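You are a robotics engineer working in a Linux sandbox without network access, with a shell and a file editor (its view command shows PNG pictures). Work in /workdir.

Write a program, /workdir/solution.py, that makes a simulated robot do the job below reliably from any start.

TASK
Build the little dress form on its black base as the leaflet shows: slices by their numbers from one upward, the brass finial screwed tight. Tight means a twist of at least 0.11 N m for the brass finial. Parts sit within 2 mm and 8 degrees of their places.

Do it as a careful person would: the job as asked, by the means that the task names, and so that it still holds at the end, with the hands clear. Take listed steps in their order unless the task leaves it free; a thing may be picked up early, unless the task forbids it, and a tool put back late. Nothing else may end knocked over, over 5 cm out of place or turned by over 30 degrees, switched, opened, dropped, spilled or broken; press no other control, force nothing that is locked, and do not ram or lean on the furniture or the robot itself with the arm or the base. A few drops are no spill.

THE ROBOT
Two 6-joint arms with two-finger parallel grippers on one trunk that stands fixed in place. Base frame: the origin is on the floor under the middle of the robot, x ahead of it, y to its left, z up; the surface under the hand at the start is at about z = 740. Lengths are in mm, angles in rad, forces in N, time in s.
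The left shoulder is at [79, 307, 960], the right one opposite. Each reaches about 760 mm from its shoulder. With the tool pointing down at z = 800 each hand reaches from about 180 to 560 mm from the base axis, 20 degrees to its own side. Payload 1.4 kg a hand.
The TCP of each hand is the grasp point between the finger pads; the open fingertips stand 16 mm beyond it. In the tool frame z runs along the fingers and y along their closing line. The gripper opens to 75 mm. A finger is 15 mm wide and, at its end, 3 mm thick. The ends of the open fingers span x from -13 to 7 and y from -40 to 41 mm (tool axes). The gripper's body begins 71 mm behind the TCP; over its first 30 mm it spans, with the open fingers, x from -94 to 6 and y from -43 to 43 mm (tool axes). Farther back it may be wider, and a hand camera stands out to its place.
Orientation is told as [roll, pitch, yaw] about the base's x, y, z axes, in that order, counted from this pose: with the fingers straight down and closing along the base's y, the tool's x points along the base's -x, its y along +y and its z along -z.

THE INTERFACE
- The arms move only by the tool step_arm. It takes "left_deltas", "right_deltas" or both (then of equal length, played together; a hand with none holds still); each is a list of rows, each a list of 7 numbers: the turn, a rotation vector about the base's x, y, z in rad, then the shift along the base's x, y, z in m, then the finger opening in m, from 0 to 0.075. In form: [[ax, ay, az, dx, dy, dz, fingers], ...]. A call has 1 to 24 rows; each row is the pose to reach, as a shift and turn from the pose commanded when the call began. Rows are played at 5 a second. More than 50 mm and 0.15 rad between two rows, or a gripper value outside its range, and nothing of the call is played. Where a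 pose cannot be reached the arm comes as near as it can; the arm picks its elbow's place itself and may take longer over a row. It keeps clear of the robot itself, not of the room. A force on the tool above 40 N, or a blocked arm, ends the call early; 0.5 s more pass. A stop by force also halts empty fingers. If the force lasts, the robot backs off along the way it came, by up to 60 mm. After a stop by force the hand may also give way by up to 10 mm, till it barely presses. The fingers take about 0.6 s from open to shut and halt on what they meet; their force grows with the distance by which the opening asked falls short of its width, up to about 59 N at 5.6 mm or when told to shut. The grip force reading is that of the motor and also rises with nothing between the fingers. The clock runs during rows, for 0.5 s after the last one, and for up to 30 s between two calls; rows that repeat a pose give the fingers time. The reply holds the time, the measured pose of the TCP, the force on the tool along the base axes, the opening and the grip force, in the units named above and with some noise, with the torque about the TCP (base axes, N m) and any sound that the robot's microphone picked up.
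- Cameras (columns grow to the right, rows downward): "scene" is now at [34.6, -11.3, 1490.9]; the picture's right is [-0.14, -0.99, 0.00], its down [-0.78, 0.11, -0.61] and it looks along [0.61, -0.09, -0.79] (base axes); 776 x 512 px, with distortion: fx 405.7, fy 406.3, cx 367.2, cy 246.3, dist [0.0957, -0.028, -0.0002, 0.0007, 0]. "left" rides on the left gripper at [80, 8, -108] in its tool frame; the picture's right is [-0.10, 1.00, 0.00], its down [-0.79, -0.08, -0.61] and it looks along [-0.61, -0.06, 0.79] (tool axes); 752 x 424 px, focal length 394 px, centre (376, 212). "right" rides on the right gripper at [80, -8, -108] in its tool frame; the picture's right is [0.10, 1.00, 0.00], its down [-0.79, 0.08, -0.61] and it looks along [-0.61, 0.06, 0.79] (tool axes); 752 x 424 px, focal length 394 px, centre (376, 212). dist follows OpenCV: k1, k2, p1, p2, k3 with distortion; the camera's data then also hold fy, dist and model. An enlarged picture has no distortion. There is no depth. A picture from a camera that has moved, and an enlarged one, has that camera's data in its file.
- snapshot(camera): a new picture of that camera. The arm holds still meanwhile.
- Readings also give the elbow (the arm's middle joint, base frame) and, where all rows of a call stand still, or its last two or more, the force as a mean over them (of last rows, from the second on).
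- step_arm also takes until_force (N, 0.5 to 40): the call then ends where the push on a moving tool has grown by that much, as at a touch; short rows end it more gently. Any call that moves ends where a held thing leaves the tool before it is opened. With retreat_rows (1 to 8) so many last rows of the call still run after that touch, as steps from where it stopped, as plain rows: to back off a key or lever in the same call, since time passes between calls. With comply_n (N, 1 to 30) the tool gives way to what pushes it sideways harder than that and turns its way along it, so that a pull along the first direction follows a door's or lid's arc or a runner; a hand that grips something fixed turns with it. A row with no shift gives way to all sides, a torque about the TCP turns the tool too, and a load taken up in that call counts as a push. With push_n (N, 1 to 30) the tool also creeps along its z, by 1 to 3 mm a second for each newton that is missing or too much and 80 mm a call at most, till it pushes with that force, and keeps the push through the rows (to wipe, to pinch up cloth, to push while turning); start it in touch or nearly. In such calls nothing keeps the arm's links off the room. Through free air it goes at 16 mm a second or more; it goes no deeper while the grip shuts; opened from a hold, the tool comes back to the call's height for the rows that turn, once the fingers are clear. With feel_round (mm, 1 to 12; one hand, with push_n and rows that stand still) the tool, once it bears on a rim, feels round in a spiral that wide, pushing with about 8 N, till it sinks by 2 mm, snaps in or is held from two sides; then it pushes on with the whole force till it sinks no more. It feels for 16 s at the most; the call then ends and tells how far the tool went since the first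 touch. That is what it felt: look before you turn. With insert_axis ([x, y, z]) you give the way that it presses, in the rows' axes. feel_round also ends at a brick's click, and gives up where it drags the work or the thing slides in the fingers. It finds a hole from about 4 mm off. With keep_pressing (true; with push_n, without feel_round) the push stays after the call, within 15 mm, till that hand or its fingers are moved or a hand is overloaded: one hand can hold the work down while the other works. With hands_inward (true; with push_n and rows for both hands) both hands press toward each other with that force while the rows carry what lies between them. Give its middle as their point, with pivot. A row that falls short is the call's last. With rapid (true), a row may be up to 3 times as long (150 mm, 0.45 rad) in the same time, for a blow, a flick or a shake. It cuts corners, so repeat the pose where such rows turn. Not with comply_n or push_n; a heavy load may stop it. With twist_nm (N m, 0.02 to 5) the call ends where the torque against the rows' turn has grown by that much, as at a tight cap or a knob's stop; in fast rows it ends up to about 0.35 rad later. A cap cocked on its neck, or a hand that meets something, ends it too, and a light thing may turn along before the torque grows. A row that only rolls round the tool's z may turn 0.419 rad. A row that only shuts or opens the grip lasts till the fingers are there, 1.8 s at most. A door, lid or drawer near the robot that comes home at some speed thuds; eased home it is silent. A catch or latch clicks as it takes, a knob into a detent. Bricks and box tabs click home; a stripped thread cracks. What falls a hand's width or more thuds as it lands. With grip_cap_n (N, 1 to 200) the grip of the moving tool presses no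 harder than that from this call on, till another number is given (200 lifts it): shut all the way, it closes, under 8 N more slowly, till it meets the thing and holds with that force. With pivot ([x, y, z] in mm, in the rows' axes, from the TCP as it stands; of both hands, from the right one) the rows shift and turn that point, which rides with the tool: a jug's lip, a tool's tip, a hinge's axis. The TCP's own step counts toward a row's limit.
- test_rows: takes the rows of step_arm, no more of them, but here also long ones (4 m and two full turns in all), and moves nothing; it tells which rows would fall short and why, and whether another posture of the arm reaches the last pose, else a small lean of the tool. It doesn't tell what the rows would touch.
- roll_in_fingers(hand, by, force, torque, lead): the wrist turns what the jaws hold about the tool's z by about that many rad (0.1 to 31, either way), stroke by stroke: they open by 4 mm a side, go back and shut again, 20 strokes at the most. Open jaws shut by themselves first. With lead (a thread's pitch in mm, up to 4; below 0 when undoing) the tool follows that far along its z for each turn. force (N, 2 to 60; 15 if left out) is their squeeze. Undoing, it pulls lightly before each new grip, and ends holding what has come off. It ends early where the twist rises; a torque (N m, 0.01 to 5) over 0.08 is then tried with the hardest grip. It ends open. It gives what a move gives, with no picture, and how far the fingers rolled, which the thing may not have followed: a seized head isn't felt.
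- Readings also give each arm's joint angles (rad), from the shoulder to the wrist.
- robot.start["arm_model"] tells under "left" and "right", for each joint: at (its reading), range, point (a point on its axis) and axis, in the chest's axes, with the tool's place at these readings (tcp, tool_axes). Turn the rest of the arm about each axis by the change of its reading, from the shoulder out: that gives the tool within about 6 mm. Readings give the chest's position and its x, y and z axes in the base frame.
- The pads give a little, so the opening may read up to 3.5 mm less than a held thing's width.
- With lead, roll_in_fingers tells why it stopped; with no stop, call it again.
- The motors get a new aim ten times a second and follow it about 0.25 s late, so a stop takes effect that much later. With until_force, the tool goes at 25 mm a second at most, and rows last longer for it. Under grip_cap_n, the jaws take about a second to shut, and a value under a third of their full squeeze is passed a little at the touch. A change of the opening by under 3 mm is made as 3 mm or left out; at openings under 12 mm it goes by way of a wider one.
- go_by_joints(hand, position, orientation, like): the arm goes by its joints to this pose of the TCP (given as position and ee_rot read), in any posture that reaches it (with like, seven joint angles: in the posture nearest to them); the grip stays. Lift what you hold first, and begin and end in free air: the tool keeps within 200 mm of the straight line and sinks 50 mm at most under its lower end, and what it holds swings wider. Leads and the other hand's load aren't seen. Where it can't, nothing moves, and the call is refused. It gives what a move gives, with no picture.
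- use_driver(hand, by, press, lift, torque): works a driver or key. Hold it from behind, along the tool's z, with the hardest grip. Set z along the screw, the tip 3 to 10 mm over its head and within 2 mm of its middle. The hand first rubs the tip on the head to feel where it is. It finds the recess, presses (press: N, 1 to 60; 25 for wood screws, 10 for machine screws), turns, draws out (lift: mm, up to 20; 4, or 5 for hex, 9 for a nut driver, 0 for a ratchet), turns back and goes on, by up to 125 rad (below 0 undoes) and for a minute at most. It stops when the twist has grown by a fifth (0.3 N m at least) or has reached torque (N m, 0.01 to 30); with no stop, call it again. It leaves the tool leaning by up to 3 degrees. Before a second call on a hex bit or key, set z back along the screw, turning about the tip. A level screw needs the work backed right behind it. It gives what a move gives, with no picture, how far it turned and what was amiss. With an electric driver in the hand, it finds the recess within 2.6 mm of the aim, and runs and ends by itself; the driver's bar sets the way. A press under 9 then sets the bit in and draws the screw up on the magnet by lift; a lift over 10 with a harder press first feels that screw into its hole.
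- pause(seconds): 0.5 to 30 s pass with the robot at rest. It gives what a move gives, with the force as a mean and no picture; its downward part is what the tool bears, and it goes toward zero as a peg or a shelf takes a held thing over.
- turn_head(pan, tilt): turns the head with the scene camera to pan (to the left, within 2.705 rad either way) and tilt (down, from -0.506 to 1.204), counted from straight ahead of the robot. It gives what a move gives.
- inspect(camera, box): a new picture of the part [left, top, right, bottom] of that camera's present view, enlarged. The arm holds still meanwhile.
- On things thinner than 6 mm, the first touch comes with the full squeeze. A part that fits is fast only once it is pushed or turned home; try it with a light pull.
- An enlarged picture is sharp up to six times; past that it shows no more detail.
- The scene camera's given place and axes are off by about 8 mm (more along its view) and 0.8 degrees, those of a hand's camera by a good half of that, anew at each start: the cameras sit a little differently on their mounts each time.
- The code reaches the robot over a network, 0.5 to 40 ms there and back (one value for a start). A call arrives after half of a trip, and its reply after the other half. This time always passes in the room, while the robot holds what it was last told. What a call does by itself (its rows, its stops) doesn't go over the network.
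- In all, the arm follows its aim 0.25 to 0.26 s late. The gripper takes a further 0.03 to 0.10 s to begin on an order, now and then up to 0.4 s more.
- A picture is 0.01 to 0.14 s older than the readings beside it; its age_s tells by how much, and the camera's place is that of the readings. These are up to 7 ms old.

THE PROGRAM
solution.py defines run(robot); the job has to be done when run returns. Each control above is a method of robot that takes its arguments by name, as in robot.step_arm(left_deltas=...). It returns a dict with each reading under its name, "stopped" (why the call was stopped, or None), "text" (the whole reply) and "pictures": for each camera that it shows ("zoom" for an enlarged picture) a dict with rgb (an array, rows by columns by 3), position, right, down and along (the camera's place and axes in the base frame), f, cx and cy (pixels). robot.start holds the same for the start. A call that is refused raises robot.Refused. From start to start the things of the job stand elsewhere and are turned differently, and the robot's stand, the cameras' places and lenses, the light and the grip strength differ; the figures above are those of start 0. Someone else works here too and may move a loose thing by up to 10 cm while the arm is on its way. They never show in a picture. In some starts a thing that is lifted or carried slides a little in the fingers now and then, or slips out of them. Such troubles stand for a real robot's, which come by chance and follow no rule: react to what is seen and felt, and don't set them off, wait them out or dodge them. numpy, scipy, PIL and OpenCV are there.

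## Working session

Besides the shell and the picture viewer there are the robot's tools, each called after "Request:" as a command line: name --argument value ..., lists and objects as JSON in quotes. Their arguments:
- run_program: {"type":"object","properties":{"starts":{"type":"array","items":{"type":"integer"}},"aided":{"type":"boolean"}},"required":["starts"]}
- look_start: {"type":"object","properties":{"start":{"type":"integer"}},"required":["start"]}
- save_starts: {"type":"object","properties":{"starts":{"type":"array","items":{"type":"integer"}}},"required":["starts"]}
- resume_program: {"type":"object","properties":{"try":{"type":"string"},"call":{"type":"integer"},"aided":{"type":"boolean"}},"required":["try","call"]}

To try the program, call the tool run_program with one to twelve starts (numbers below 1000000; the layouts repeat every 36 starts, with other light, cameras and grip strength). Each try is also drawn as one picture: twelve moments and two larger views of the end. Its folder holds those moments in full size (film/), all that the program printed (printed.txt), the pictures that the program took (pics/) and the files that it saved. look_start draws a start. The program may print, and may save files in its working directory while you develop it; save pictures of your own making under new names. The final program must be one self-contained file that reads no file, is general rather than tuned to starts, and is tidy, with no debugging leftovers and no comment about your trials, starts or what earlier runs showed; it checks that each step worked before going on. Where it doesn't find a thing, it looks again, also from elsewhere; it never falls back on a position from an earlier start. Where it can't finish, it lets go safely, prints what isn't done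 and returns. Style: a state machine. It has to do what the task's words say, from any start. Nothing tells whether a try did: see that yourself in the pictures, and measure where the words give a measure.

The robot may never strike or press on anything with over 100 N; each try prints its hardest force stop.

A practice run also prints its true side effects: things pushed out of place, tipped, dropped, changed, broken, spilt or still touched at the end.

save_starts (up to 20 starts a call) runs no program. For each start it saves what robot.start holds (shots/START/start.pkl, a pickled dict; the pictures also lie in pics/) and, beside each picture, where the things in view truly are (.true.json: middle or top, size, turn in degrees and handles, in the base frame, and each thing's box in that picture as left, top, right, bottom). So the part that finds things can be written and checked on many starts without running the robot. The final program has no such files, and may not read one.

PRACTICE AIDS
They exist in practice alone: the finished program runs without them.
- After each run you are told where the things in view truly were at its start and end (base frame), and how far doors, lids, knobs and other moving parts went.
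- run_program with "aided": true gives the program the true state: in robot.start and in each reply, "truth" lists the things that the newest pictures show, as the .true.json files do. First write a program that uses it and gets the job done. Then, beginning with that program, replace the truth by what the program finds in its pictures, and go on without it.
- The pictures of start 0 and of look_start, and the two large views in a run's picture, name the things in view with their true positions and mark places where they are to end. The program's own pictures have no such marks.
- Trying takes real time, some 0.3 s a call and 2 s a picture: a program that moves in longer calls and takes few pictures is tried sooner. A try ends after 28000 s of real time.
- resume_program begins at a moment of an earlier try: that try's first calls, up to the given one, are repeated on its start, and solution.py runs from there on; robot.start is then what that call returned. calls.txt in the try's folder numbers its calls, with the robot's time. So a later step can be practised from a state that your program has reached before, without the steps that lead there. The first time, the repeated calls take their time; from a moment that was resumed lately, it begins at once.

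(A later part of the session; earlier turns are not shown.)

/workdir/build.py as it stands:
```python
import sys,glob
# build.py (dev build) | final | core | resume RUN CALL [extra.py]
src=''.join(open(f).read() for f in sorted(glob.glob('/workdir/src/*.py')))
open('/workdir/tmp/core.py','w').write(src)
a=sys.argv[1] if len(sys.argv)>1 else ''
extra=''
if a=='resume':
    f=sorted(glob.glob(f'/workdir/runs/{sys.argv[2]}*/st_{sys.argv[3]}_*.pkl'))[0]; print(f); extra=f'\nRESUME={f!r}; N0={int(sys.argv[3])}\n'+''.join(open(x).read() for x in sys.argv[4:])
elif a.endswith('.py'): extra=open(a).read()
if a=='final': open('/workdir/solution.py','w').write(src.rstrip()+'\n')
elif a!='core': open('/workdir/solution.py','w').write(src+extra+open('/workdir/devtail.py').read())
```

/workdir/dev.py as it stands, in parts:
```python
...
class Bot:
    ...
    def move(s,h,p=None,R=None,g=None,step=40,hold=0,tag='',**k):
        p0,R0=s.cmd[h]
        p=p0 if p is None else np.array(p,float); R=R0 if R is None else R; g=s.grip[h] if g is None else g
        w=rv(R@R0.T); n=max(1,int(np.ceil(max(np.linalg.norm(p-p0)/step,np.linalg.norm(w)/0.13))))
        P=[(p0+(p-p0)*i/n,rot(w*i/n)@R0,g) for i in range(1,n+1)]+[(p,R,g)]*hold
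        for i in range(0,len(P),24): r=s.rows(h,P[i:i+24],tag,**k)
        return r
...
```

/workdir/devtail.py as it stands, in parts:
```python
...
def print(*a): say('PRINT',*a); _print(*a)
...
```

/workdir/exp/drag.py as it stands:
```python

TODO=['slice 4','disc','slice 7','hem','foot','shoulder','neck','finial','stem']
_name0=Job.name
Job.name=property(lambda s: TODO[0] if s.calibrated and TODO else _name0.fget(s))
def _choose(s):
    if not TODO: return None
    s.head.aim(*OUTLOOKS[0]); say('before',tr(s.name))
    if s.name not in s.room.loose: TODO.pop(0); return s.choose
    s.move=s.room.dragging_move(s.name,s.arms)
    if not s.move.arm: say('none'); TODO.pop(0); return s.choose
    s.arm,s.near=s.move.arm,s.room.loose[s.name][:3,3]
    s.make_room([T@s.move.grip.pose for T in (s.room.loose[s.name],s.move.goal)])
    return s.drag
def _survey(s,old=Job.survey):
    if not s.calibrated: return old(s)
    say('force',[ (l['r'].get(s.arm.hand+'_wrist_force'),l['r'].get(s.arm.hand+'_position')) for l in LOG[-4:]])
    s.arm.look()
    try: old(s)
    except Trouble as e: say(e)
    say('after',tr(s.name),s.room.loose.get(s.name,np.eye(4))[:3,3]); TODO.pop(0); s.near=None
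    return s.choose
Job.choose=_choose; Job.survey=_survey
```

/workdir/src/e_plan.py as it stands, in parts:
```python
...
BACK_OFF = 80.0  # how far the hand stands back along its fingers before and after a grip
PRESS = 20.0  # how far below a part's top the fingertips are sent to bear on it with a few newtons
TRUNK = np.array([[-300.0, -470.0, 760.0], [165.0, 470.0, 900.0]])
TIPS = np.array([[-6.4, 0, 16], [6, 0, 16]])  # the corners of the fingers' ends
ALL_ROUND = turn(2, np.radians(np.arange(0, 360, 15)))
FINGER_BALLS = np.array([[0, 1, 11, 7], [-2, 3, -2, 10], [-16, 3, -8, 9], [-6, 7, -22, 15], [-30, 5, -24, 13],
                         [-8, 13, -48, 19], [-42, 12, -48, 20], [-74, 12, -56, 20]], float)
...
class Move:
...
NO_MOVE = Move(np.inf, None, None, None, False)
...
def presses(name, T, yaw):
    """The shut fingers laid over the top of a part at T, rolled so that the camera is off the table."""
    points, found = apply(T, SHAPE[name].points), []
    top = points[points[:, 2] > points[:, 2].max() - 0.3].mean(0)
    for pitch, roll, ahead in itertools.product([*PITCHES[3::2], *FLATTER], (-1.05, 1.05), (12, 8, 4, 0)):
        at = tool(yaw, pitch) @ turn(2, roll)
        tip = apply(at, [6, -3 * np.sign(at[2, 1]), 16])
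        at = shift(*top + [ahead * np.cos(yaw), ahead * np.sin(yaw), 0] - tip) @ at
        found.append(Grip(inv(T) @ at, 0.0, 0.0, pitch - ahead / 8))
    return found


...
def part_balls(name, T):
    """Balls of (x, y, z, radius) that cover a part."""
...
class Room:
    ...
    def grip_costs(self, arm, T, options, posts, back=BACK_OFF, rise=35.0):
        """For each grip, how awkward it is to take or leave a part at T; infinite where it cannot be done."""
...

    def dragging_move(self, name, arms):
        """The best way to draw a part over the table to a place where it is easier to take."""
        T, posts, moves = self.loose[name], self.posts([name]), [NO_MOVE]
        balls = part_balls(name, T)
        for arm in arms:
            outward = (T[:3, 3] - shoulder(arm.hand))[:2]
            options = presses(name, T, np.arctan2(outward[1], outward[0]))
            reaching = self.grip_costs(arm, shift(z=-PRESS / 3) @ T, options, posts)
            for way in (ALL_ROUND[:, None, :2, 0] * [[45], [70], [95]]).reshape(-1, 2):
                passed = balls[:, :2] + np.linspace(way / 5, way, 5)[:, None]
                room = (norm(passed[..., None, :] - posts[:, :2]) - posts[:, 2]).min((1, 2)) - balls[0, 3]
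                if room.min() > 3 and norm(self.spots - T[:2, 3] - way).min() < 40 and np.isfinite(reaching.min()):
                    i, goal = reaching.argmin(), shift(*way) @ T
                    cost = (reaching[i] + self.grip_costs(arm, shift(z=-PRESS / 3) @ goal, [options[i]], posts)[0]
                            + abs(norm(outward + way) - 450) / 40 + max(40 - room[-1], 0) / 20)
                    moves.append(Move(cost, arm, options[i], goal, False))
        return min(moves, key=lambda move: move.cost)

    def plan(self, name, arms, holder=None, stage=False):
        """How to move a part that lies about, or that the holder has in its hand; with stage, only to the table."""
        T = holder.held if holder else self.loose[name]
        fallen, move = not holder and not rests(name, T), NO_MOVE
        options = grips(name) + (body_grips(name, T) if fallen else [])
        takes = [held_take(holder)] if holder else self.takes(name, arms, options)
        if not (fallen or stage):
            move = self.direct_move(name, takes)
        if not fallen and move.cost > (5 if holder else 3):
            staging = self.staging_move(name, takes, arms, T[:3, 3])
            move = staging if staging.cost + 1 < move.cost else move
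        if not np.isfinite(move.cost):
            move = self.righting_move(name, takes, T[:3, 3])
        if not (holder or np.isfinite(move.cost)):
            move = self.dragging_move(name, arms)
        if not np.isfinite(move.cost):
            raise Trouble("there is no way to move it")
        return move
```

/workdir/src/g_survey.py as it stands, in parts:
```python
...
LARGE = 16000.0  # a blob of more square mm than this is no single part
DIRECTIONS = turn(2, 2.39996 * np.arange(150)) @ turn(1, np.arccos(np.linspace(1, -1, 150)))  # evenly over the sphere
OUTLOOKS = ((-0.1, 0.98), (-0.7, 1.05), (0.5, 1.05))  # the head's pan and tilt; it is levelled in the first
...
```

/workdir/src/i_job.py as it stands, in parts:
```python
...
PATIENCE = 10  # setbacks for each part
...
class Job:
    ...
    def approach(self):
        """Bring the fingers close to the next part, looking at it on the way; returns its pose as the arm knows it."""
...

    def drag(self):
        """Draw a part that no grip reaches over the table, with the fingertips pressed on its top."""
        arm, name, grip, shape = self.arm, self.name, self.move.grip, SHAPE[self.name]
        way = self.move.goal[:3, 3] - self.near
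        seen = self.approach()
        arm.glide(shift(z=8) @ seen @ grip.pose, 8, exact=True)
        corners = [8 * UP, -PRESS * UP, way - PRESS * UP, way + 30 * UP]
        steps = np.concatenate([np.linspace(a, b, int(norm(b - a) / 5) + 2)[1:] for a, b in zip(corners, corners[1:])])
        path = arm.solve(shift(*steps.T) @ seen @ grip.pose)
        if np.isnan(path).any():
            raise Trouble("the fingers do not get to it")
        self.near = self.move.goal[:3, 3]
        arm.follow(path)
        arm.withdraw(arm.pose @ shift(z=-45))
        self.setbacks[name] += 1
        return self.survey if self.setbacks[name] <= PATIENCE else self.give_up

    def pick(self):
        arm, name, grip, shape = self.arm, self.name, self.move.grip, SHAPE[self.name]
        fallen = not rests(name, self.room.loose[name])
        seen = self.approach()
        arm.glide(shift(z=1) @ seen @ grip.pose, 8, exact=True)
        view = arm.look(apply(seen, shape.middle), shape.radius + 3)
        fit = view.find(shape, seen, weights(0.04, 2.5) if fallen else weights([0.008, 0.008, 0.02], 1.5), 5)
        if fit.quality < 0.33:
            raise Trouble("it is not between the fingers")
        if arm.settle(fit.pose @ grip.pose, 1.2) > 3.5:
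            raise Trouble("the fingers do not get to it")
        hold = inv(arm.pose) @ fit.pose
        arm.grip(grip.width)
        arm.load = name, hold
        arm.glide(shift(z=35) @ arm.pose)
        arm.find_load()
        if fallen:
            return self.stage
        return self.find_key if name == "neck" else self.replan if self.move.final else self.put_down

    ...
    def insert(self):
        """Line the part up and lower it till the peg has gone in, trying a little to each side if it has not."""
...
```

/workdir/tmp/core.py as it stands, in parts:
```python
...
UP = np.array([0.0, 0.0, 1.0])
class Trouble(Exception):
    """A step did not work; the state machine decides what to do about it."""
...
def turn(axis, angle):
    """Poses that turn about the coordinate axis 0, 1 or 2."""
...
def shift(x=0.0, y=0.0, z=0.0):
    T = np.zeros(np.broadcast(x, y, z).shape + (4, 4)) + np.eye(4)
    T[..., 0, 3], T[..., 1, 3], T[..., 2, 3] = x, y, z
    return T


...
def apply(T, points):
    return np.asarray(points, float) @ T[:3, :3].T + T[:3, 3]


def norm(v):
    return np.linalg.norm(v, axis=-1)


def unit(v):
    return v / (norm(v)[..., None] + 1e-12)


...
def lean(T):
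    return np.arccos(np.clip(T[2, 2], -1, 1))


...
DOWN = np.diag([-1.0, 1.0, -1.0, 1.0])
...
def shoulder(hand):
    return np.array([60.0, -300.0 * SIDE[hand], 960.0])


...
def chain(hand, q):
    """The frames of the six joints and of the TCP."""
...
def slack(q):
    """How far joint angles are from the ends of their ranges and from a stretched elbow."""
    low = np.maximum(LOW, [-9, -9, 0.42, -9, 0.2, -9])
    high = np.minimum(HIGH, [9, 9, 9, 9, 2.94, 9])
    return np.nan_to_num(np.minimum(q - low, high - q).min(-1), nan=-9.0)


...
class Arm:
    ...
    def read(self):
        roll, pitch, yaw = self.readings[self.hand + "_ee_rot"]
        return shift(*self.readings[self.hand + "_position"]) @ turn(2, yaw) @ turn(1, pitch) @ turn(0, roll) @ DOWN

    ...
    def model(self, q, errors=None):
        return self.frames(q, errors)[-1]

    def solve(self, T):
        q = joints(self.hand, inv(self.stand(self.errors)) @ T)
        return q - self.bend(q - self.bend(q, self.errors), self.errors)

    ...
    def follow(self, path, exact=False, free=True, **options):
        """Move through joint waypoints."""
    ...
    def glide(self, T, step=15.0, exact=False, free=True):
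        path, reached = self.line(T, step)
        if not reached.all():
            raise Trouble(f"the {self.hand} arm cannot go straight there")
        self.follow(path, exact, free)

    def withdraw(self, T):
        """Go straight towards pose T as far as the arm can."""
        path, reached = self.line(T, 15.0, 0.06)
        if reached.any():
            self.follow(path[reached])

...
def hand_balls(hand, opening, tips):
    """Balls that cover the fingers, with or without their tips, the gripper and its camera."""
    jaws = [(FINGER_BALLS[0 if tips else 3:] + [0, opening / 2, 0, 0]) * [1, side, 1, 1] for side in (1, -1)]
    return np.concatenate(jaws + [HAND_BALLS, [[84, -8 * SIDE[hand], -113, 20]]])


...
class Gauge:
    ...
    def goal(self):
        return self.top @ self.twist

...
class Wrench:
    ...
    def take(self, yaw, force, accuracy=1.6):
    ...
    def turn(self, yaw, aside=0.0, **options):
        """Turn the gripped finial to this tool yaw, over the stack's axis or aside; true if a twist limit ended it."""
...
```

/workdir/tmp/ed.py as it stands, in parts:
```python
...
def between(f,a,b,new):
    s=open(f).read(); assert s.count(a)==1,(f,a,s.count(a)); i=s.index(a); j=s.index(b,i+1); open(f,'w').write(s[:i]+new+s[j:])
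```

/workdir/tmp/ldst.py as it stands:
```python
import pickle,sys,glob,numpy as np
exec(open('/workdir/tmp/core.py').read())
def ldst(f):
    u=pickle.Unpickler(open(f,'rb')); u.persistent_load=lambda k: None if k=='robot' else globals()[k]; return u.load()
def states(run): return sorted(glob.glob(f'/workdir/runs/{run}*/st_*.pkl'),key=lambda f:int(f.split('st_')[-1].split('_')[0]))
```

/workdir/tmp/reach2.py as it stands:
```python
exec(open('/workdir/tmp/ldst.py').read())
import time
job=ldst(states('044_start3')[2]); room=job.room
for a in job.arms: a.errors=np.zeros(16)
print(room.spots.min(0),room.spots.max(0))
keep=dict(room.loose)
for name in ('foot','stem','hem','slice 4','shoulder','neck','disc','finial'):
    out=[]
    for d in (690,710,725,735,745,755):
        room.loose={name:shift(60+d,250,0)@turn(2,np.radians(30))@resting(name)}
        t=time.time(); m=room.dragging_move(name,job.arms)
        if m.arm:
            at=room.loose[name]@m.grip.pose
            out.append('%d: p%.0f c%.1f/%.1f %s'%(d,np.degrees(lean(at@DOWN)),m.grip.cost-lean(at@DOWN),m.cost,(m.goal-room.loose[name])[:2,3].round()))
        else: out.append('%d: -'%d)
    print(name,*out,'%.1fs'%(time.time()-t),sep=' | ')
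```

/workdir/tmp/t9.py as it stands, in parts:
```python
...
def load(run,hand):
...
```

Request:
run_program --starts '[12,3]' --aided true

```text
start 12: the program ran to its end; ended at 341 s after 195 calls; force stops 0; side effects: none; picture: runs/046_start12/film.png
truly, at the start (base frame, mm): bun foot middle [405.0, 213.0, 754.0], turned -144.0 degrees; turned stem middle [605.0, -161.0, 762.0], turned -108.0 degrees; hem plate middle [504.0, 377.0, 751.0], turned -150.0 degrees; form slice middle [500.0, -240.0, 753.0], turned -121.0 degrees; form slice middle [421.0, 103.0, 753.0], turned -171.0 degrees; form slice middle [402.0, -233.0, 753.0], turned -89.0 degrees; form slice middle [793.0, 248.0, 753.0], turned -168.0 degrees; form slice middle [483.0, -130.0, 753.0], turned -50.0 degrees; form slice middle [526.0, 276.0, 753.0], turned -25.0 degrees; form slice middle [646.0, -263.0, 753.0], turned -68.0 degrees; form slice middle [542.0, 175.0, 753.0], turned -42.0 degrees; form slice middle [411.0, -9.0, 753.0], turned 113.0 degrees; shoulder piece middle [384.0, 403.0, 753.0], turned 32.0 degrees; form neck middle [392.0, -134.0, 757.0], turned 70.0 degrees; neck disc middle [724.0, 74.0, 744.0], turned -170.0 degrees; brass finial middle [508.0, -352.0, 750.0], turned -122.0 degrees
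truly, at the end (base frame, mm): bun foot middle [405.0, 214.0, 754.0], turned -143.0 degrees; turned stem middle [570.0, -164.0, 762.0], turned -108.0 degrees; hem plate middle [510.0, 414.0, 751.0], turned -133.0 degrees; form slice middle [500.0, -240.0, 753.0], turned -121.0 degrees; form slice middle [421.0, 103.0, 753.0], turned -171.0 degrees; form slice middle [402.0, -233.0, 753.0], turned -89.0 degrees; form slice middle [790.0, 253.0, 753.0], turned -167.0 degrees; form slice middle [483.0, -130.0, 753.0], turned -50.0 degrees; form slice middle [526.0, 276.0, 753.0], turned -25.0 degrees; form slice middle [591.0, -294.0, 753.0], turned -69.0 degrees; form slice middle [542.0, 175.0, 753.0], turned -42.0 degrees; form slice middle [411.0, -9.0, 753.0], turned 113.0 degrees; shoulder piece middle [386.0, 405.0, 753.0], turned 33.0 degrees; form neck middle [370.0, -105.0, 757.0], turned 70.0 degrees; neck disc middle [643.0, 105.0, 744.0], turned -161.0 degrees; brass finial middle [509.0, -352.0, 750.0], turned -122.0 degrees
slice 4: the fingers do not get to it

start 3: the program ran to its end; ended at 327 s after 186 calls; force stops 0; side effects: none; picture: runs/046_start3/film.png
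truly, at the start (base frame, mm): bun foot middle [538.0, 435.0, 754.0], turned 115.0 degrees; turned stem middle [678.0, -170.0, 762.0], turned 158.0 degrees; hem plate middle [682.0, -22.0, 751.0], turned 33.0 degrees; form slice middle [530.0, -294.0, 753.0], turned 143.0 degrees; form slice middle [420.0, 2.0, 753.0], turned -68.0 degrees; form slice middle [414.0, -262.0, 753.0], turned -5.0 degrees; form slice middle [653.0, 269.0, 753.0], turned 128.0 degrees; form slice middle [542.0, -184.0, 753.0], turned 117.0 degrees; form slice middle [506.0, 183.0, 753.0], turned 163.0 degrees; form slice middle [698.0, -265.0, 753.0], turned -29.0 degrees; form slice middle [513.0, 91.0, 753.0], turned -93.0 degrees; form slice middle [415.0, -158.0, 753.0], turned 107.0 degrees; shoulder piece middle [450.0, 319.0, 753.0], turned 91.0 degrees; form neck middle [413.0, -356.0, 757.0], turned -85.0 degrees; neck disc middle [447.0, 449.0, 744.0], turned 125.0 degrees; brass finial middle [432.0, -434.0, 750.0], turned -3.0 degrees
truly, at the end (base frame, mm): bun foot middle [525.0, 404.0, 754.0], turned 107.0 degrees; turned stem middle [635.0, -174.0, 762.0], turned 157.0 degrees; hem plate middle [659.0, 69.0, 751.0], turned 33.0 degrees; form slice middle [530.0, -294.0, 753.0], turned 143.0 degrees; form slice middle [420.0, 2.0, 753.0], turned -68.0 degrees; form slice middle [414.0, -262.0, 753.0], turned -5.0 degrees; form slice middle [562.0, 270.0, 753.0], turned 126.0 degrees; form slice middle [542.0, -184.0, 753.0], turned 117.0 degrees; form slice middle [506.0, 183.0, 753.0], turned 163.0 degrees; form slice middle [679.0, -267.0, 753.0], turned -27.0 degrees; form slice middle [513.0, 91.0, 753.0], turned -93.0 degrees; form slice middle [415.0, -158.0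, 753.0], turned 107.0 degrees; shoulder piece middle [451.0, 319.0, 754.0], turned 90.0 degrees; form neck middle [413.0, -356.0, 757.0], turned -85.0 degrees; neck disc middle [447.0, 450.0, 744.0], turned 125.0 degrees; brass finial middle [438.0, -434.0, 750.0], turned -4.0 degrees
```

```bash
cd /workdir; for s in 12 3; do echo == $s; sed -n '/== drag/,$p' runs/046_start$s/dev.txt | grep -v -E "search|-- survey" | cut -c1-230; done
```

```text
== 12
54|35|107 == drag slice 4 left [85. 69.] False 5.2 tilt 0 [682. 248.]
56|36|112  sight 91 l slice 4 [-0.1 -0.2  0.5] [ 6.3 -0.9  4. ]
58|37|114  sight 91 l slice 4 [-0.1  0.5  0.5] [ 0.1  0.4 -0.2]
59|37|116 PRINT slice 4: the fingers do not get to it
59|37|116 -- recover
63|38|120 before slice 4[790 253 753] y-167 t0
65|39|122 before disc[724  74 744] y-170 t0
65|39|122 == drag disc left [-93.  60.] False 5.1 tilt 0 [625. 120.]
67|40|125  sight 81 l disc [-0.5 -0.1 -0.3] [-2.5 -4.4  2.1]
69|41|126  sight 81 l disc [-0.2  0.1  0. ] [-0.9 -0.1 -0.8]
73|41|138 force [([-9.2, 4.1, 1.0], [727.3, 69.7, 767.9]), ([7.8, -3.7, -3.7], [662.8, 106.6, 755.6]), ([7.4, -3.8, -5.1], [643.2, 118.0, 783.4]), ([7.5, -2.0, -3.8], [605.6, 130.8, 802.4])]
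79|45|145 after disc[643 105 744] y-161 t0 [626.6 104.4 740. ]
81|46|149 before slice 7[ 646 -263  753] y-68 t0
81|46|149 == drag slice 7 right [137.  34.] False -0.2 tilt 0 [ 570. -297.]
83|47|154  sight 88 r slice 7 [0.  0.6 0.2] [-1.2 -2.3  0.4]
85|48|156  sight 79 r slice 7 [0.4 0.4 0.3] [-0.2 -1.  -0.3]
89|48|166 force [([-4.3, -0.2, -1.1], [656.7, -258.7, 793.2]), ([-0.3, 0.6, -3.5], [602.1, -292.1, 777.9]), ([-1.5, 1.5, -3.9], [596.6, -293.3, 810.0]), ([8.8, 0.7, -1.2], [573.8, -295.2, 848.3])]
96|52|175 after slice 7[ 591 -294  753] y-69 t0 [ 575.6 -293.   740. ]
98|53|177 before hem[504 377 751] y-150 t0
98|53|177 == drag hem left [-135.   34.] False -1.6 tilt 0 [489. 448.]
100|54|181  sight 82 l hem [0.  0.3 0.1] [ 0.9 -1.6  1.9]
102|55|183  sight 76 l hem [ 0.2  0.4 -0.2] [0.4 0.1 0.5]
106|55|193 force [([0.1, 1.1, -0.6], [515.6, 381.8, 782.6]), ([1.3, -0.3, -4.7], [518.2, 447.2, 768.4]), ([-0.2, -1.4, -4.5], [516.2, 446.7, 802.6]), ([7.5, 2.3, -2.4], [493.3, 443.9, 839.5])]
112|59|198 after hem[510 414 751] y-133 t0 [495.6 414.9 740. ]
114|60|205 before foot[405 213 754] y-144 t0
114|60|205 == drag foot left [-165.   34.] False 0.2 tilt 0 [433. 227.]
116|61|210  sight 78 l foot [ 0.  -0.1  0. ] [-1.6 -2.9  0.7]
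118|62|211  sight 76 l foot [ 0.2 -0.1 -0. ] [-0.5 -1.3  0.3]
122|62|220 force [([1.0, 0.5, -0.3], [417.4, 213.7, 789.5]), ([-1.0, -1.0, -5.0], [461.6, 225.4, 800.3]), ([-0.3, -0.9, -5.2], [461.5, 225.2, 809.4]), ([6.3, -1.4, -1.8], [440.1, 232.7, 847.3])]
128|66|226 after foot[405 214 754] y-143 t0 [389.3 215.4 740. ]
130|67|229 before shoulder[384 403 753] y32 t0
130|67|229 == drag shoulder left [49. 34.] False -0.6 tilt 0 [419. 476.]
132|68|233  sight 52 l shoulder [0.2 0.3 0.2] [-3.1  8.9  1.1]
134|69|234  sight 23 76 l shoulder [-0.2  0.4  0.1] [-1.5  9.9 -0.1]
138|69|246 force [([-0.2, 0.6, 0.4], [394.4, 408.9, 786.7]), ([-4.5, -5.3, 2.6], [436.5, 484.3, 758.3]), ([0.3, -1.0, -6.2], [440.2, 492.6, 806.0]), ([6.7, 3.0, -3.3], [417.8, 486.6, 843.6])]
144|73|251 after shoulder[386 405 753] y33 t0 [371.6 406.1 740. ]
146|74|261 before neck[ 392 -134  757] y70 t0
146|74|261 == drag neck left [10. 34.] False -0.7 tilt 0 [352. -94.]
149|75|269  sight 86 l neck [-0.2  0.4 -0.1] [-3.6 -0.7  0.8]
151|76|270  sight 87 l neck [-0.   0.3 -0. ] [-3.2 -2.1  0.7]
155|76|280 force [([-1.0, 0.0, 1.1], [401.1, -140.6, 799.8]), ([-0.7, 0.4, -5.3], [376.7, -103.7, 804.9]), ([-1.1, 0.8, -3.8], [376.7, -102.8, 818.1]), ([5.5, -6.4, -1.2], [363.1, -84.0, 855.1])]
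162|80|288 after neck[ 370 -105  757] y70 t0 [ 351.9 -103.4  740. ]
164|81|291 before finial[ 508 -352  750] y-122 t90
164|81|291 == drag finial right [-106.   60.] False -1.8 tilt 90 [ 499. -404.]
166|82|295  sight 63 62 r finial [-0.  -0.   0.3] [ 2.1 -2.5  3.7]
168|83|297  sight 76 83 r finial [-0.   0.   0.8] [-0.2 -2.7  0.3]
172|83|306 force [([-0.3, 1.9, -0.5], [520.0, -354.8, 786.4]), ([-0.3, 1.6, -4.9], [521.5, -400.7, 793.5]), ([0.8, 1.0, -5.9], [521.6, -400.5, 807.4]), ([6.8, -0.1, -2.2], [499.9, -398.1, 846.5])]
179|87|314 after finial[ 509 -352  750] y-122 t90 [ 499.8 -358.8  750.9]
181|88|318 before stem[ 605 -161  762] y-108 t0
181|88|318 == drag stem right [-171.   34.] False 0.2 tilt 0 [ 541. -161.]
183|89|324  sight 82 r stem [0.4 0.6 0.5] [-1.6  1.   0.3]
185|90|325  sight 82 r stem [0.4 0.4 0.6] [-0.2  0.7  0.3]
189|90|335 force [([0.7, 1.7, -0.2], [610.5, -153.3, 810.0]), ([-0.8, -1.8, -4.5], [566.3, -156.8, 816.1]), ([-1.0, -1.5, -5.1], [566.9, -156.6, 829.3]), ([9.0, 2.1, -1.7], [545.3, -162.8, 867.4])]
195|94|341 after stem[ 570 -164  762] y-108 t0 [ 551.8 -163.6  740. ]
195|94|341 real 299 cpu 96
== 3
40|24|88 == drag slice 4 left [-67.  34.] False -0.5 tilt 0 [562. 274.]
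42|25|93  sight 91 l slice 4 [ 0.2 -0.9  0. ] [-1.   5.9  0.5]
44|26|95  sight 89 l slice 4 [-0.1 -0.4  0. ] [ 0.   2.6 -0.3]
48|26|106 force [([-2.9, -0.4, -0.3], [662.4, 272.8, 798.0]), ([9.2, -0.3, -1.3], [591.3, 273.2, 778.6]), ([-0.8, -0.8, -5.0], [568.4, 272.3, 814.8]), ([8.7, -0.8, -1.8], [544.8, 275.4, 852.0])]
54|30|112 after slice 4[562 270 753] y126 t0 [566.8 274.3 740. ]
56|31|114 before disc[447 449 744] y125 t0
56|31|114 == drag disc left [-44.  34.] False -0.2 tilt 0 [472. 414.]
58|32|120  sight 85 l disc [ 0.2 -0.1  0.1] [-1.8  1.6 -1.2]
60|33|121  sight 68 l disc [ 0.1  0.1 -0.1] [ 2.   2.8 -0.2]
64|33|131 force [([-0.3, -0.1, 0.6], [458.4, 453.9, 775.6]), ([-1.0, 0.7, -5.4], [479.6, 419.6, 782.2]), ([0.4, 1.6, -4.7], [480.1, 419.5, 796.4]), ([5.9, 2.3, -2.9], [458.4, 408.2, 832.0])]
70|37|136 after disc[447 450 744] y125 t0 [450.2 453.  740. ]
72|38|139 before slice 7[ 698 -265  753] y-29 t0
72|38|139 == drag slice 7 right [101.  46.] False 2.1 tilt 0 [ 639. -240.]
74|39|145  sight 90 r slice 7 [-0.3 -0.4 -0.3] [ 3.3 -2.7  2.8]
76|40|146  sight 87 r slice 7 [-0.1  0.2 -0.4] [-0.3 -0.8 -0.2]
80|40|157 force [([-2.7, 0.0, -0.6], [709.2, -264.9, 784.6]), ([9.2, -0.2, -4.6], [642.9, -246.7, 766.2]), ([-1.6, -0.4, -4.2], [641.2, -244.3, 800.7]), ([7.2, 1.0, -3.5], [608.2, -245.6, 831.1])]
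86|44|163 after slice 7[ 679 -267  753] y-27 t0 [ 686.7 -259.7  740. ]
88|45|166 before hem[682 -22 751] y33 t0
88|45|166 == drag hem left [-129.   53.] False 3.9 tilt 0 [662.  73.]
91|46|174  sight 77 l hem [-0.7 -0.1  0.2] [-2.4 -0.8  1.5]
93|47|175  sight 72 l hem [-0.3 -0.1  1.2] [ 2.   1.4 -1.3]
97|47|187 force [([-2.3, 1.0, -0.2], [682.7, -30.6, 794.8]), ([8.6, -6.3, -3.7], [668.4, 44.9, 777.8]), ([10.0, -4.2, -4.7], [659.2, 63.6, 808.7]), ([8.1, -5.0, -3.1], [627.4, 78.4, 831.6])]
103|51|194 after hem[659  69 751] y33 t0 [663.2  72.7 740. ]
105|52|197 before foot[538 435 754] y115 t0
105|52|197 == drag foot left [-164.   34.] False -1.1 tilt 0 [530. 395.]
108|53|204  sight 81 l foot [ 0.3 -0.4 -0.7] [-0.3 -0.7  0.8]
110|54|206  sight 79 l foot [ 0.2 -0.4 -0.4] [-1.1  2.1  1.2]
114|54|215 force [([1.9, -0.5, 0.4], [547.6, 439.0, 798.1]), ([-0.7, 1.3, -4.9], [533.7, 397.3, 807.4]), ([-0.7, 0.2, -4.7], [534.0, 397.1, 817.0]), ([6.7, 1.9, -1.0], [512.2, 389.4, 854.8])]
120|58|221 after foot[525 404 754] y107 t0 [528.9 407.6 740. ]
122|59|224 before shoulder[450 319 753] y91 t0
122|59|224 == drag shoulder left [-23.  34.] False -0.4 tilt 0 [477. 283.]
124|60|228  sight 91 l shoulder [-0.1  0.1 -0.5] [-1.4 -2.9 -1.5]
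126|61|230  sight 86 l shoulder [-0.   0.1 -0.4] [-0.1 -1.1 -0.1]
130|61|239 force [([-0.1, -0.3, 0.0], [462.4, 324.5, 796.1]), ([-0.1, 1.3, -5.7], [481.7, 284.1, 800.4]), ([-0.6, 1.6, -5.0], [482.4, 283.9, 814.4]), ([7.2, 2.2, -2.2], [456.7, 282.8, 850.1])]
136|65|245 after shoulder[451 319 754] y90 t0 [455.4 321.7 740. ]
138|66|247 before neck[ 413 -356  757] y-85 t0
138|66|247 == drag neck right [56. 34.] False -1.5 tilt 0 [ 511. -379.]
140|67|252  sight 94 r neck [-0.2  0.   0.1] [ 2.5 -1.   1.8]
142|68|254  sight 94 r neck [-0.1  0.2  0.1] [-0.2 -1.2 -0.7]
146|68|265 force [([0.9, 0.7, 0.3], [422.5, -357.4, 790.4]), ([-6.6, 2.0, 2.2], [507.0, -380.8, 765.0]), ([-0.1, 0.8, -4.0], [514.1, -383.6, 811.8]), ([7.6, -2.2, -2.1], [491.5, -378.3, 850.4])]
153|72|273 after neck[ 413 -356  757] y-85 t0 [ 419.  -353.9  740. ]
155|73|276 before finial[ 432 -434  750] y-3 t90
155|73|276 == drag finial right [113. 100.] False -1.7 tilt 90 [ 499. -383.]
158|74|283  sight 62 58 r finial [-0.  -0.  -1.5] [-0.9  0.6  0.1]
160|75|284  sight 63 72 r finial [-0.  -0.1 -0.6] [0.6 1.  0.9]
164|75|294 force [([0.0, 0.6, 1.2], [442.3, -427.4, 780.3]), ([-0.8, -0.1, -5.3], [506.9, -393.2, 768.6]), ([0.1, -0.6, -5.6], [504.0, -392.7, 799.4]), ([6.6, -1.5, -2.8], [481.5, -384.3, 835.2])]
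170|79|300 after finial[ 438 -434  750] y-4 t90 [ 444.7 -418.7  750.9]
172|80|304 before stem[ 678 -170  762] y158 t0
172|80|304 == drag stem right [-78.  46.] False 2.2 tilt 0 [ 638. -166.]
174|81|309  sight 85 r stem [ 0.1  0.  -0.2] [0.2 0.2 0.3]
176|82|310  sight 84 r stem [-0.   0.1 -0.4] [-0.4 -1.1  0. ]
180|82|320 force [([-5.2, -0.3, -1.0], [685.5, -172.8, 801.7]), ([-0.7, -1.0, -4.8], [640.9, -174.5, 800.4]), ([-0.9, -0.7, -5.8], [640.1, -174.4, 818.0]), ([9.8, 2.2, -2.8], [607.4, -179.4, 846.2])]
186|86|326 after stem[ 635 -174  762] y157 t0 [ 640.5 -170.4  740. ]
186|86|326 real 263 cpu 73
```

```bash
cd /workdir && python3 build.py core && cat > tmp/t20.py <<'E'
exec(open('/workdir/tmp/ldst.py').read())
np.set_printoptions(precision=1,suppress=True,linewidth=200)
for run,calls,hand in (('046_start12',(70,71),'left'),('046_start12',(86,87),'right'),('046_start3',(45,46),'left'),('046_start3',(77,78),'right'),('046_start3',(94,95),'left')):
    LOG,F=pickle.load(open(f'runs/{run}/log.pkl','rb'))
    out=[]
    for c in calls:
        r=LOG[c-1]['r']; q=np.delete(r[hand+'_joint angles'],2); T=chain(hand,q)[-1]
        B=hand_balls(hand,0,False); low=(apply(T,B[:,:3])[:,2]-B[:,3]); tip=apply(T,[[6,3,16],[6,-3,16]])[:,2].min()
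        out.append('%s rows %d pitch %.1f tip %.1f low-tip %.1f (%d)'%(LOG[c-1]['name'],len(LOG[c-1]['args'].get(hand+'_deltas',[])),np.degrees(lean(T@DOWN)),tip,low.min()-tip,low.argmin()))
    print(run,*out,sep=' | ')
E
python3 tmp/t20.py; python3 show.py 046_start12 36 37 40 41 >/dev/null 2>&1; ls tmp/m1.png
```

```text
046_start12 | step_arm rows 7 pitch 60.3 tip 754.2 low-tip 6.1 (5) | step_arm rows 24 pitch 63.4 tip 743.5 low-tip 4.3 (5)
046_start12 | step_arm rows 6 pitch 35.8 tip 775.9 low-tip 18.0 (0) | step_arm rows 24 pitch 36.8 tip 761.9 low-tip 17.6 (0)
046_start3 | step_arm rows 6 pitch 35.8 tip 782.1 low-tip 17.3 (0) | step_arm rows 24 pitch 38.7 tip 762.6 low-tip 16.1 (0)
046_start3 | step_arm rows 6 pitch 44.6 tip 768.5 low-tip 14.5 (0) | step_arm rows 24 pitch 44.5 tip 750.6 low-tip 14.4 (0)
046_start3 | step_arm rows 7 pitch 55.6 tip 781.5 low-tip 8.8 (5) | step_arm rows 24 pitch 58.3 tip 765.0 low-tip 7.3 (5)
tmp/m1.png
```

View /workdir/tmp/m1.png

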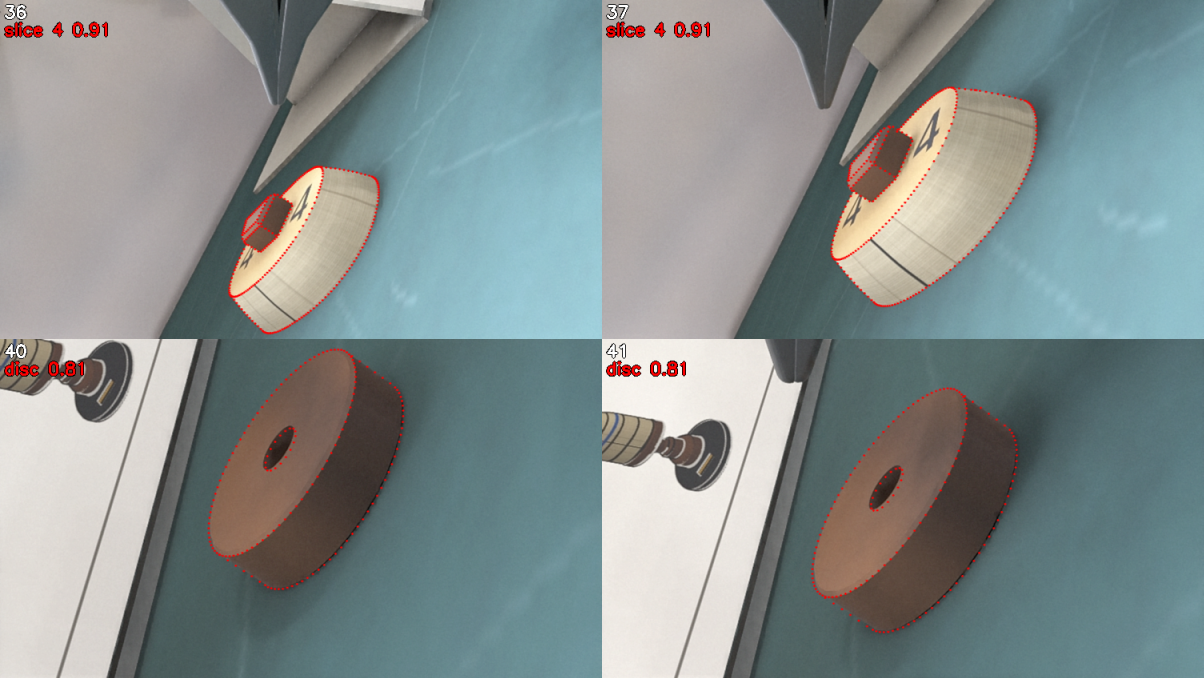

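```bash
cd /workdir && python3 - <<'E'
import sys
sys.path.insert(0,'tmp'); from ed import *
sub('src/e_plan.py','PRESS = 20.0 ','PRESS = 30.0 ')
sub('src/e_plan.py','''ALL_ROUND = turn(2, np.radians(np.arange(0, 360, 15)))
''','')
sub('src/g_survey.py','''DIRECTIONS = turn(2, 2.39996''','''ALL_ROUND = turn(2, np.radians(np.arange(0, 360, 15)))
DIRECTIONS = turn(2, 2.39996''')
sub('src/e_plan.py','(-1.05, 1.05), (12, 8, 4, 0)):','(-1.05, 1.05), (12, 8, 4, 0, -4)):')
between('src/e_plan.py','    def dragging_move(self','    def plan(self','''    def dragging_move(self, name, arms):
        """The best way to draw a part over the table towards an arm, to a place where it is easier to take."""
        T, posts, moves = self.loose[name], self.posts([name]), [NO_MOVE]
        balls = part_balls(name, T)
        for arm in arms:
            outward = (T[:3, 3] - shoulder(arm.hand))[:2]
            yaw = np.arctan2(outward[1], outward[0])
            options = presses(name, T, yaw)
            reaching = self.grip_costs(arm, shift(z=-5) @ T, options, posts)
            grip = options[reaching.argmin()]
            for askew, length in itertools.product(np.linspace(-1, 1, 9), (45, 70, 95)):
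                way = -length * np.array([np.cos(yaw + askew), np.sin(yaw + askew)])
                passed = balls[:, :2] + np.linspace(way / 5, way, 5)[:, None]
                room = (norm(passed[..., None, :] - posts[:, :2]) - posts[:, 2]).min((1, 2)) - balls[0, 3]
                if room.min() > 3 and norm(self.spots - T[:2, 3] - way).min() < 40:
                    leaving = self.grip_costs(arm, shift(*way, -5) @ T, [grip], posts)[0]
                    cost = max(norm(outward + way) - 600, 0) / 25 + max(40 - room[-1], 0) / 20 + askew ** 2
                    moves.append(Move(reaching.min() + leaving + cost, arm, grip, shift(*way) @ T, False))
        return min(moves, key=lambda move: move.cost)

''')
between('src/i_job.py','    def drag(self):','    def pick(self):','''    def drag(self):
        """Draw a part that no grip reaches over the table, with the fingertips pressed on its top; then look for it."""
        arm, way = self.arm, self.move.goal[:3, 3] - self.near
        touch = self.approach() @ self.move.grip.pose
        corners = [8 * UP, 6 * unit(way) - PRESS * UP, way - PRESS * UP, way + 30 * UP]
        steps = np.concatenate([np.linspace(a, b, int(norm(b - a) / 5) + 2) for a, b in zip(corners, corners[1:])])
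        paths = (arm.solve(shift(*(steps + short * unit(way)).T) @ touch) for short in range(0, 14, 2))
        path = next((path for path in paths if slack(path).min() > 0), None)
        if path is None:
            raise Trouble("the fingers do not get to it")
        arm.glide(arm.model(path[0]), 8, exact=True)
        self.near = self.move.goal[:3, 3]
        arm.follow(path)
        arm.withdraw(arm.pose @ shift(z=-45))
        self.setbacks[self.name] += 1
        return self.survey if self.setbacks[self.name] <= PATIENCE else self.give_up

''')
E
python3 build.py core; python3 tmp/reach2.py; awk 'length>120' src/*.py; sed -i "s/^TODO=.*/TODO=['slice 4','disc','slice 7','hem','stem','finial','neck','slice 6']/; s/    say('force'.*//" exp/drag.py; python3 build.py exp/drag.py
```

```text
[ 420. -430.] [870. 440.]
foot | 690: p53 c-1.5/-1.1 [-95.   7.] | 710: p60 c-1.5/-0.2 [-95.   7.] | 725: p69 c-1.5/0.7 [-95.   7.] | 735: p69 c-1.5/1.5 [-95.   6.] | 745: p69 c-0.5/4.1 [-95.   6.] | 755: p69 c0.5/6.7 [-95.   6.] | 0.0s
stem | 690: p53 c-1.5/-1.1 [-95.   7.] | 710: p60 c-1.5/-0.2 [-95.   7.] | 725: p66 c-1.5/0.6 [-95.   7.] | 735: p69 c-1.5/1.4 [-95.   6.] | 745: p69 c-1.0/3.3 [-95.   6.] | 755: p69 c0.5/6.5 [-95.   6.] | 0.0s
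hem | 690: p53 c-1.5/-1.1 [-95.   7.] | 710: p60 c-1.5/-0.2 [-95.   7.] | 725: p66 c-1.5/0.9 [-95.   7.] | 735: p69 c-1.5/2.4 [-95.   6.] | 745: p69 c-0.5/5.0 [-95.   6.] | 755: p69 c0.5/7.6 [-95.   6.] | 0.0s
slice 4 | 690: p53 c-1.5/-1.1 [-95.   7.] | 710: p60 c-1.5/-0.2 [-95.   7.] | 725: p66 c-1.5/0.7 [-95.   7.] | 735: p69 c-1.5/1.7 [-95.   6.] | 745: p69 c-0.5/4.3 [-95.   6.] | 755: p69 c0.5/6.9 [-95.   6.] | 0.1s
shoulder | 690: p53 c-1.5/-1.1 [-95.   7.] | 710: p60 c-1.5/-0.2 [-95.   7.] | 725: p66 c-1.5/0.7 [-95.   7.] | 735: p69 c-1.5/1.7 [-95.   6.] | 745: p69 c-0.5/4.3 [-95.   6.] | 755: p69 c0.5/6.9 [-95.   6.] | 0.0s
neck | 690: p53 c-1.5/-1.1 [-95.   7.] | 710: p60 c-1.5/-0.2 [-95.   7.] | 725: p69 c-1.5/0.7 [-95.   7.] | 735: p69 c-1.5/1.5 [-95.   6.] | 745: p69 c-0.5/4.0 [-95.   6.] | 755: p69 c0.5/6.6 [-95.   6.] | 0.0s
disc | 690: p53 c-1.5/0.3 [-95.   7.] | 710: p60 c-1.5/1.9 [-95.   7.] | 725: p66 c-1.5/3.6 [-95.   7.] | 735: p66 c-1.0/5.5 [-95.   6.] | 745: p66 c0.5/8.7 [-95.   6.] | 755: - | 0.0s
finial | 690: p53 c-1.5/-1.1 [-95.   8.] | 710: p60 c-1.5/-0.5 [-95.   7.] | 725: p66 c-1.5/0.7 [-95.   7.] | 735: p69 c-1.5/2.3 [-95.   7.] | 745: p69 c-0.5/4.8 [-95.   7.] | 755: p69 c0.5/7.4 [-95.   7.] | 0.0s
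```

Request:
run_program --starts '[12,48,84,3]' --aided true

```text
start 12: the program ran to its end; ended at 307 s after 176 calls; force stops 0; side effects: none; picture: runs/047_start12/film.png
truly, at the start (base frame, mm): bun foot middle [405.0, 213.0, 754.0], turned -144.0 degrees; turned stem middle [605.0, -161.0, 762.0], turned -108.0 degrees; hem plate middle [504.0, 377.0, 751.0], turned -150.0 degrees; form slice middle [500.0, -240.0, 753.0], turned -121.0 degrees; form slice middle [421.0, 103.0, 753.0], turned -171.0 degrees; form slice middle [402.0, -233.0, 753.0], turned -89.0 degrees; form slice middle [793.0, 248.0, 753.0], turned -168.0 degrees; form slice middle [483.0, -130.0, 753.0], turned -50.0 degrees; form slice middle [526.0, 276.0, 753.0], turned -25.0 degrees; form slice middle [646.0, -263.0, 753.0], turned -68.0 degrees; form slice middle [542.0, 175.0, 753.0], turned -42.0 degrees; form slice middle [411.0, -9.0, 753.0], turned 113.0 degrees; shoulder piece middle [384.0, 403.0, 753.0], turned 32.0 degrees; form neck middle [392.0, -134.0, 757.0], turned 70.0 degrees; neck disc middle [724.0, 74.0, 744.0], turned -170.0 degrees; brass finial middle [508.0, -352.0, 750.0], turned -122.0 degrees
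truly, at the end (base frame, mm): bun foot middle [405.0, 213.0, 754.0], turned -144.0 degrees; turned stem middle [556.0, -166.0, 762.0], turned -112.0 degrees; hem plate middle [438.0, 333.0, 751.0], turned -156.0 degrees; form slice middle [500.0, -240.0, 753.0], turned -121.0 degrees; form slice middle [421.0, 103.0, 753.0], turned -171.0 degrees; form slice middle [402.0, -233.0, 753.0], turned -89.0 degrees; form slice middle [708.0, 251.0, 753.0], turned -166.0 degrees; form slice middle [483.0, -130.0, 753.0], turned -50.0 degrees; form slice middle [504.0, 276.0, 753.0], turned -26.0 degrees; form slice middle [609.0, -274.0, 753.0], turned -67.0 degrees; form slice middle [542.0, 175.0, 753.0], turned -42.0 degrees; form slice middle [411.0, -9.0, 753.0], turned 113.0 degrees; shoulder piece middle [384.0, 403.0, 753.0], turned 32.0 degrees; form neck middle [424.0, -92.0, 757.0], turned 71.0 degrees; neck disc middle [639.0, 120.0, 744.0], turned -154.0 degrees; brass finial middle [456.0, -347.0, 750.0], turned -127.0 degrees
neck: the neck is not where it was last seen

start 48: the program ran to its end; ended at 308 s after 179 calls; force stops 0; side effects: none; picture: runs/047_start48/film.png
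truly, at the start (base frame, mm): bun foot middle [405.0, 213.0, 754.0], turned -144.0 degrees; turned stem middle [605.0, -161.0, 762.0], turned -108.0 degrees; hem plate middle [504.0, 377.0, 751.0], turned -150.0 degrees; form slice middle [500.0, -240.0, 753.0], turned -121.0 degrees; form slice middle [421.0, 103.0, 753.0], turned -171.0 degrees; form slice middle [402.0, -233.0, 753.0], turned -89.0 degrees; form slice middle [793.0, 248.0, 753.0], turned -168.0 degrees; form slice middle [483.0, -130.0, 753.0], turned -50.0 degrees; form slice middle [526.0, 276.0, 753.0], turned -25.0 degrees; form slice middle [646.0, -263.0, 753.0], turned -68.0 degrees; form slice middle [542.0, 175.0, 753.0], turned -42.0 degrees; form slice middle [411.0, -9.0, 753.0], turned 113.0 degrees; shoulder piece middle [384.0, 403.0, 753.0], turned 32.0 degrees; form neck middle [392.0, -134.0, 757.0], turned 70.0 degrees; neck disc middle [724.0, 74.0, 744.0], turned -170.0 degrees; brass finial middle [508.0, -352.0, 750.0], turned -122.0 degrees
truly, at the end (base frame, mm): bun foot middle [405.0, 213.0, 754.0], turned -144.0 degrees; turned stem middle [556.0, -165.0, 762.0], turned -111.0 degrees; hem plate middle [466.0, 358.0, 751.0], turned -151.0 degrees; form slice middle [500.0, -240.0, 753.0], turned -121.0 degrees; form slice middle [421.0, 103.0, 753.0], turned -171.0 degrees; form slice middle [402.0, -233.0, 753.0], turned -89.0 degrees; form slice middle [698.0, 256.0, 753.0], turned -167.0 degrees; form slice middle [483.0, -130.0, 753.0], turned -50.0 degrees; form slice middle [489.0, 274.0, 753.0], turned -24.0 degrees; form slice middle [611.0, -275.0, 753.0], turned -69.0 degrees; form slice middle [542.0, 175.0, 753.0], turned -42.0 degrees; form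 slice middle [411.0, -9.0, 753.0], turned 113.0 degrees; shoulder piece middle [384.0, 403.0, 753.0], turned 32.0 degrees; form neck middle [348.0, -105.0, 757.0], turned 72.0 degrees; neck disc middle [639.0, 123.0, 744.0], turned -162.0 degrees; brass finial middle [464.0, -348.0, 750.0], turned -121.0 degrees

start 84: the program ran to its end; ended at 288 s after 167 calls; force stops 0; side effects: none; picture: runs/047_start84/film.png
truly, at the start (base frame, mm): bun foot middle [405.0, 213.0, 754.0], turned -144.0 degrees; turned stem middle [605.0, -161.0, 762.0], turned -108.0 degrees; hem plate middle [504.0, 377.0, 751.0], turned -150.0 degrees; form slice middle [500.0, -240.0, 753.0], turned -121.0 degrees; form slice middle [421.0, 103.0, 753.0], turned -171.0 degrees; form slice middle [402.0, -233.0, 753.0], turned -89.0 degrees; form slice middle [793.0, 248.0, 753.0], turned -168.0 degrees; form slice middle [483.0, -130.0, 753.0], turned -50.0 degrees; form slice middle [526.0, 276.0, 753.0], turned -25.0 degrees; form slice middle [646.0, -263.0, 753.0], turned -68.0 degrees; form slice middle [542.0, 175.0, 753.0], turned -42.0 degrees; form slice middle [411.0, -9.0, 753.0], turned 113.0 degrees; shoulder piece middle [384.0, 403.0, 753.0], turned 32.0 degrees; form neck middle [392.0, -134.0, 757.0], turned 70.0 degrees; neck disc middle [724.0, 74.0, 744.0], turned -170.0 degrees; brass finial middle [508.0, -352.0, 750.0], turned -122.0 degrees
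truly, at the end (base frame, mm): bun foot middle [405.0, 213.0, 754.0], turned -144.0 degrees; turned stem middle [560.0, -166.0, 762.0], turned -109.0 degrees; hem plate middle [463.0, 363.0, 751.0], turned -155.0 degrees; form slice middle [500.0, -240.0, 753.0], turned -121.0 degrees; form slice middle [421.0, 103.0, 753.0], turned -171.0 degrees; form slice middle [402.0, -233.0, 753.0], turned -89.0 degrees; form slice middle [738.0, 299.0, 753.0], turned -175.0 degrees; form slice middle [483.0, -130.0, 753.0], turned -50.0 degrees; form slice middle [491.0, 274.0, 753.0], turned -22.0 degrees; form slice middle [607.0, -275.0, 753.0], turned -67.0 degrees; form slice middle [542.0, 175.0, 753.0], turned -42.0 degrees; form slice middle [411.0, -9.0, 753.0], turned 113.0 degrees; shoulder piece middle [384.0, 403.0, 753.0], turned 32.0 degrees; form neck middle [359.0, -101.0, 757.0], turned 73.0 degrees; neck disc middle [644.0, 110.0, 744.0], turned -158.0 degrees; brass finial middle [457.0, -350.0, 750.0], turned -125.0 degrees
slice 4: the slice 4 is not where it was last seen

start 3: the program ran to its end; ended at 293 s after 167 calls; force stops 0; side effects: none; picture: runs/047_start3/film.png
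truly, at the start (base frame, mm): bun foot middle [538.0, 435.0, 754.0], turned 115.0 degrees; turned stem middle [678.0, -170.0, 762.0], turned 158.0 degrees; hem plate middle [682.0, -22.0, 751.0], turned 33.0 degrees; form slice middle [530.0, -294.0, 753.0], turned 143.0 degrees; form slice middle [420.0, 2.0, 753.0], turned -68.0 degrees; form slice middle [414.0, -262.0, 753.0], turned -5.0 degrees; form slice middle [653.0, 269.0, 753.0], turned 128.0 degrees; form slice middle [542.0, -184.0, 753.0], turned 117.0 degrees; form slice middle [506.0, 183.0, 753.0], turned 163.0 degrees; form slice middle [698.0, -265.0, 753.0], turned -29.0 degrees; form slice middle [513.0, 91.0, 753.0], turned -93.0 degrees; form slice middle [415.0, -158.0, 753.0], turned 107.0 degrees; shoulder piece middle [450.0, 319.0, 753.0], turned 91.0 degrees; form neck middle [413.0, -356.0, 757.0], turned -85.0 degrees; neck disc middle [447.0, 449.0, 744.0], turned 125.0 degrees; brass finial middle [432.0, -434.0, 750.0], turned -3.0 degrees
truly, at the end (base frame, mm): bun foot middle [538.0, 435.0, 754.0], turned 115.0 degrees; turned stem middle [633.0, -182.0, 762.0], turned 157.0 degrees; hem plate middle [682.0, 34.0, 751.0], turned 29.0 degrees; form slice middle [530.0, -294.0, 753.0], turned 143.0 degrees; form slice middle [420.0, 2.0, 753.0], turned -68.0 degrees; form slice middle [414.0, -262.0, 753.0], turned -5.0 degrees; form slice middle [611.0, 264.0, 753.0], turned 132.0 degrees; form slice middle [542.0, -184.0, 753.0], turned 117.0 degrees; form slice middle [465.0, 187.0, 753.0], turned 164.0 degrees; form slice middle [687.0, -279.0, 753.0], turned -16.0 degrees; form slice middle [513.0, 91.0, 753.0], turned -93.0 degrees; form slice middle [415.0, -158.0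, 753.0], turned 107.0 degrees; shoulder piece middle [450.0, 319.0, 753.0], turned 91.0 degrees; form neck middle [377.0, -340.0, 757.0], turned -81.0 degrees; neck disc middle [394.0, 440.0, 744.0], turned 112.0 degrees; brass finial middle [377.0, -431.0, 750.0], turned 179.0 degrees
hem: the hem is not where it was last seen
```

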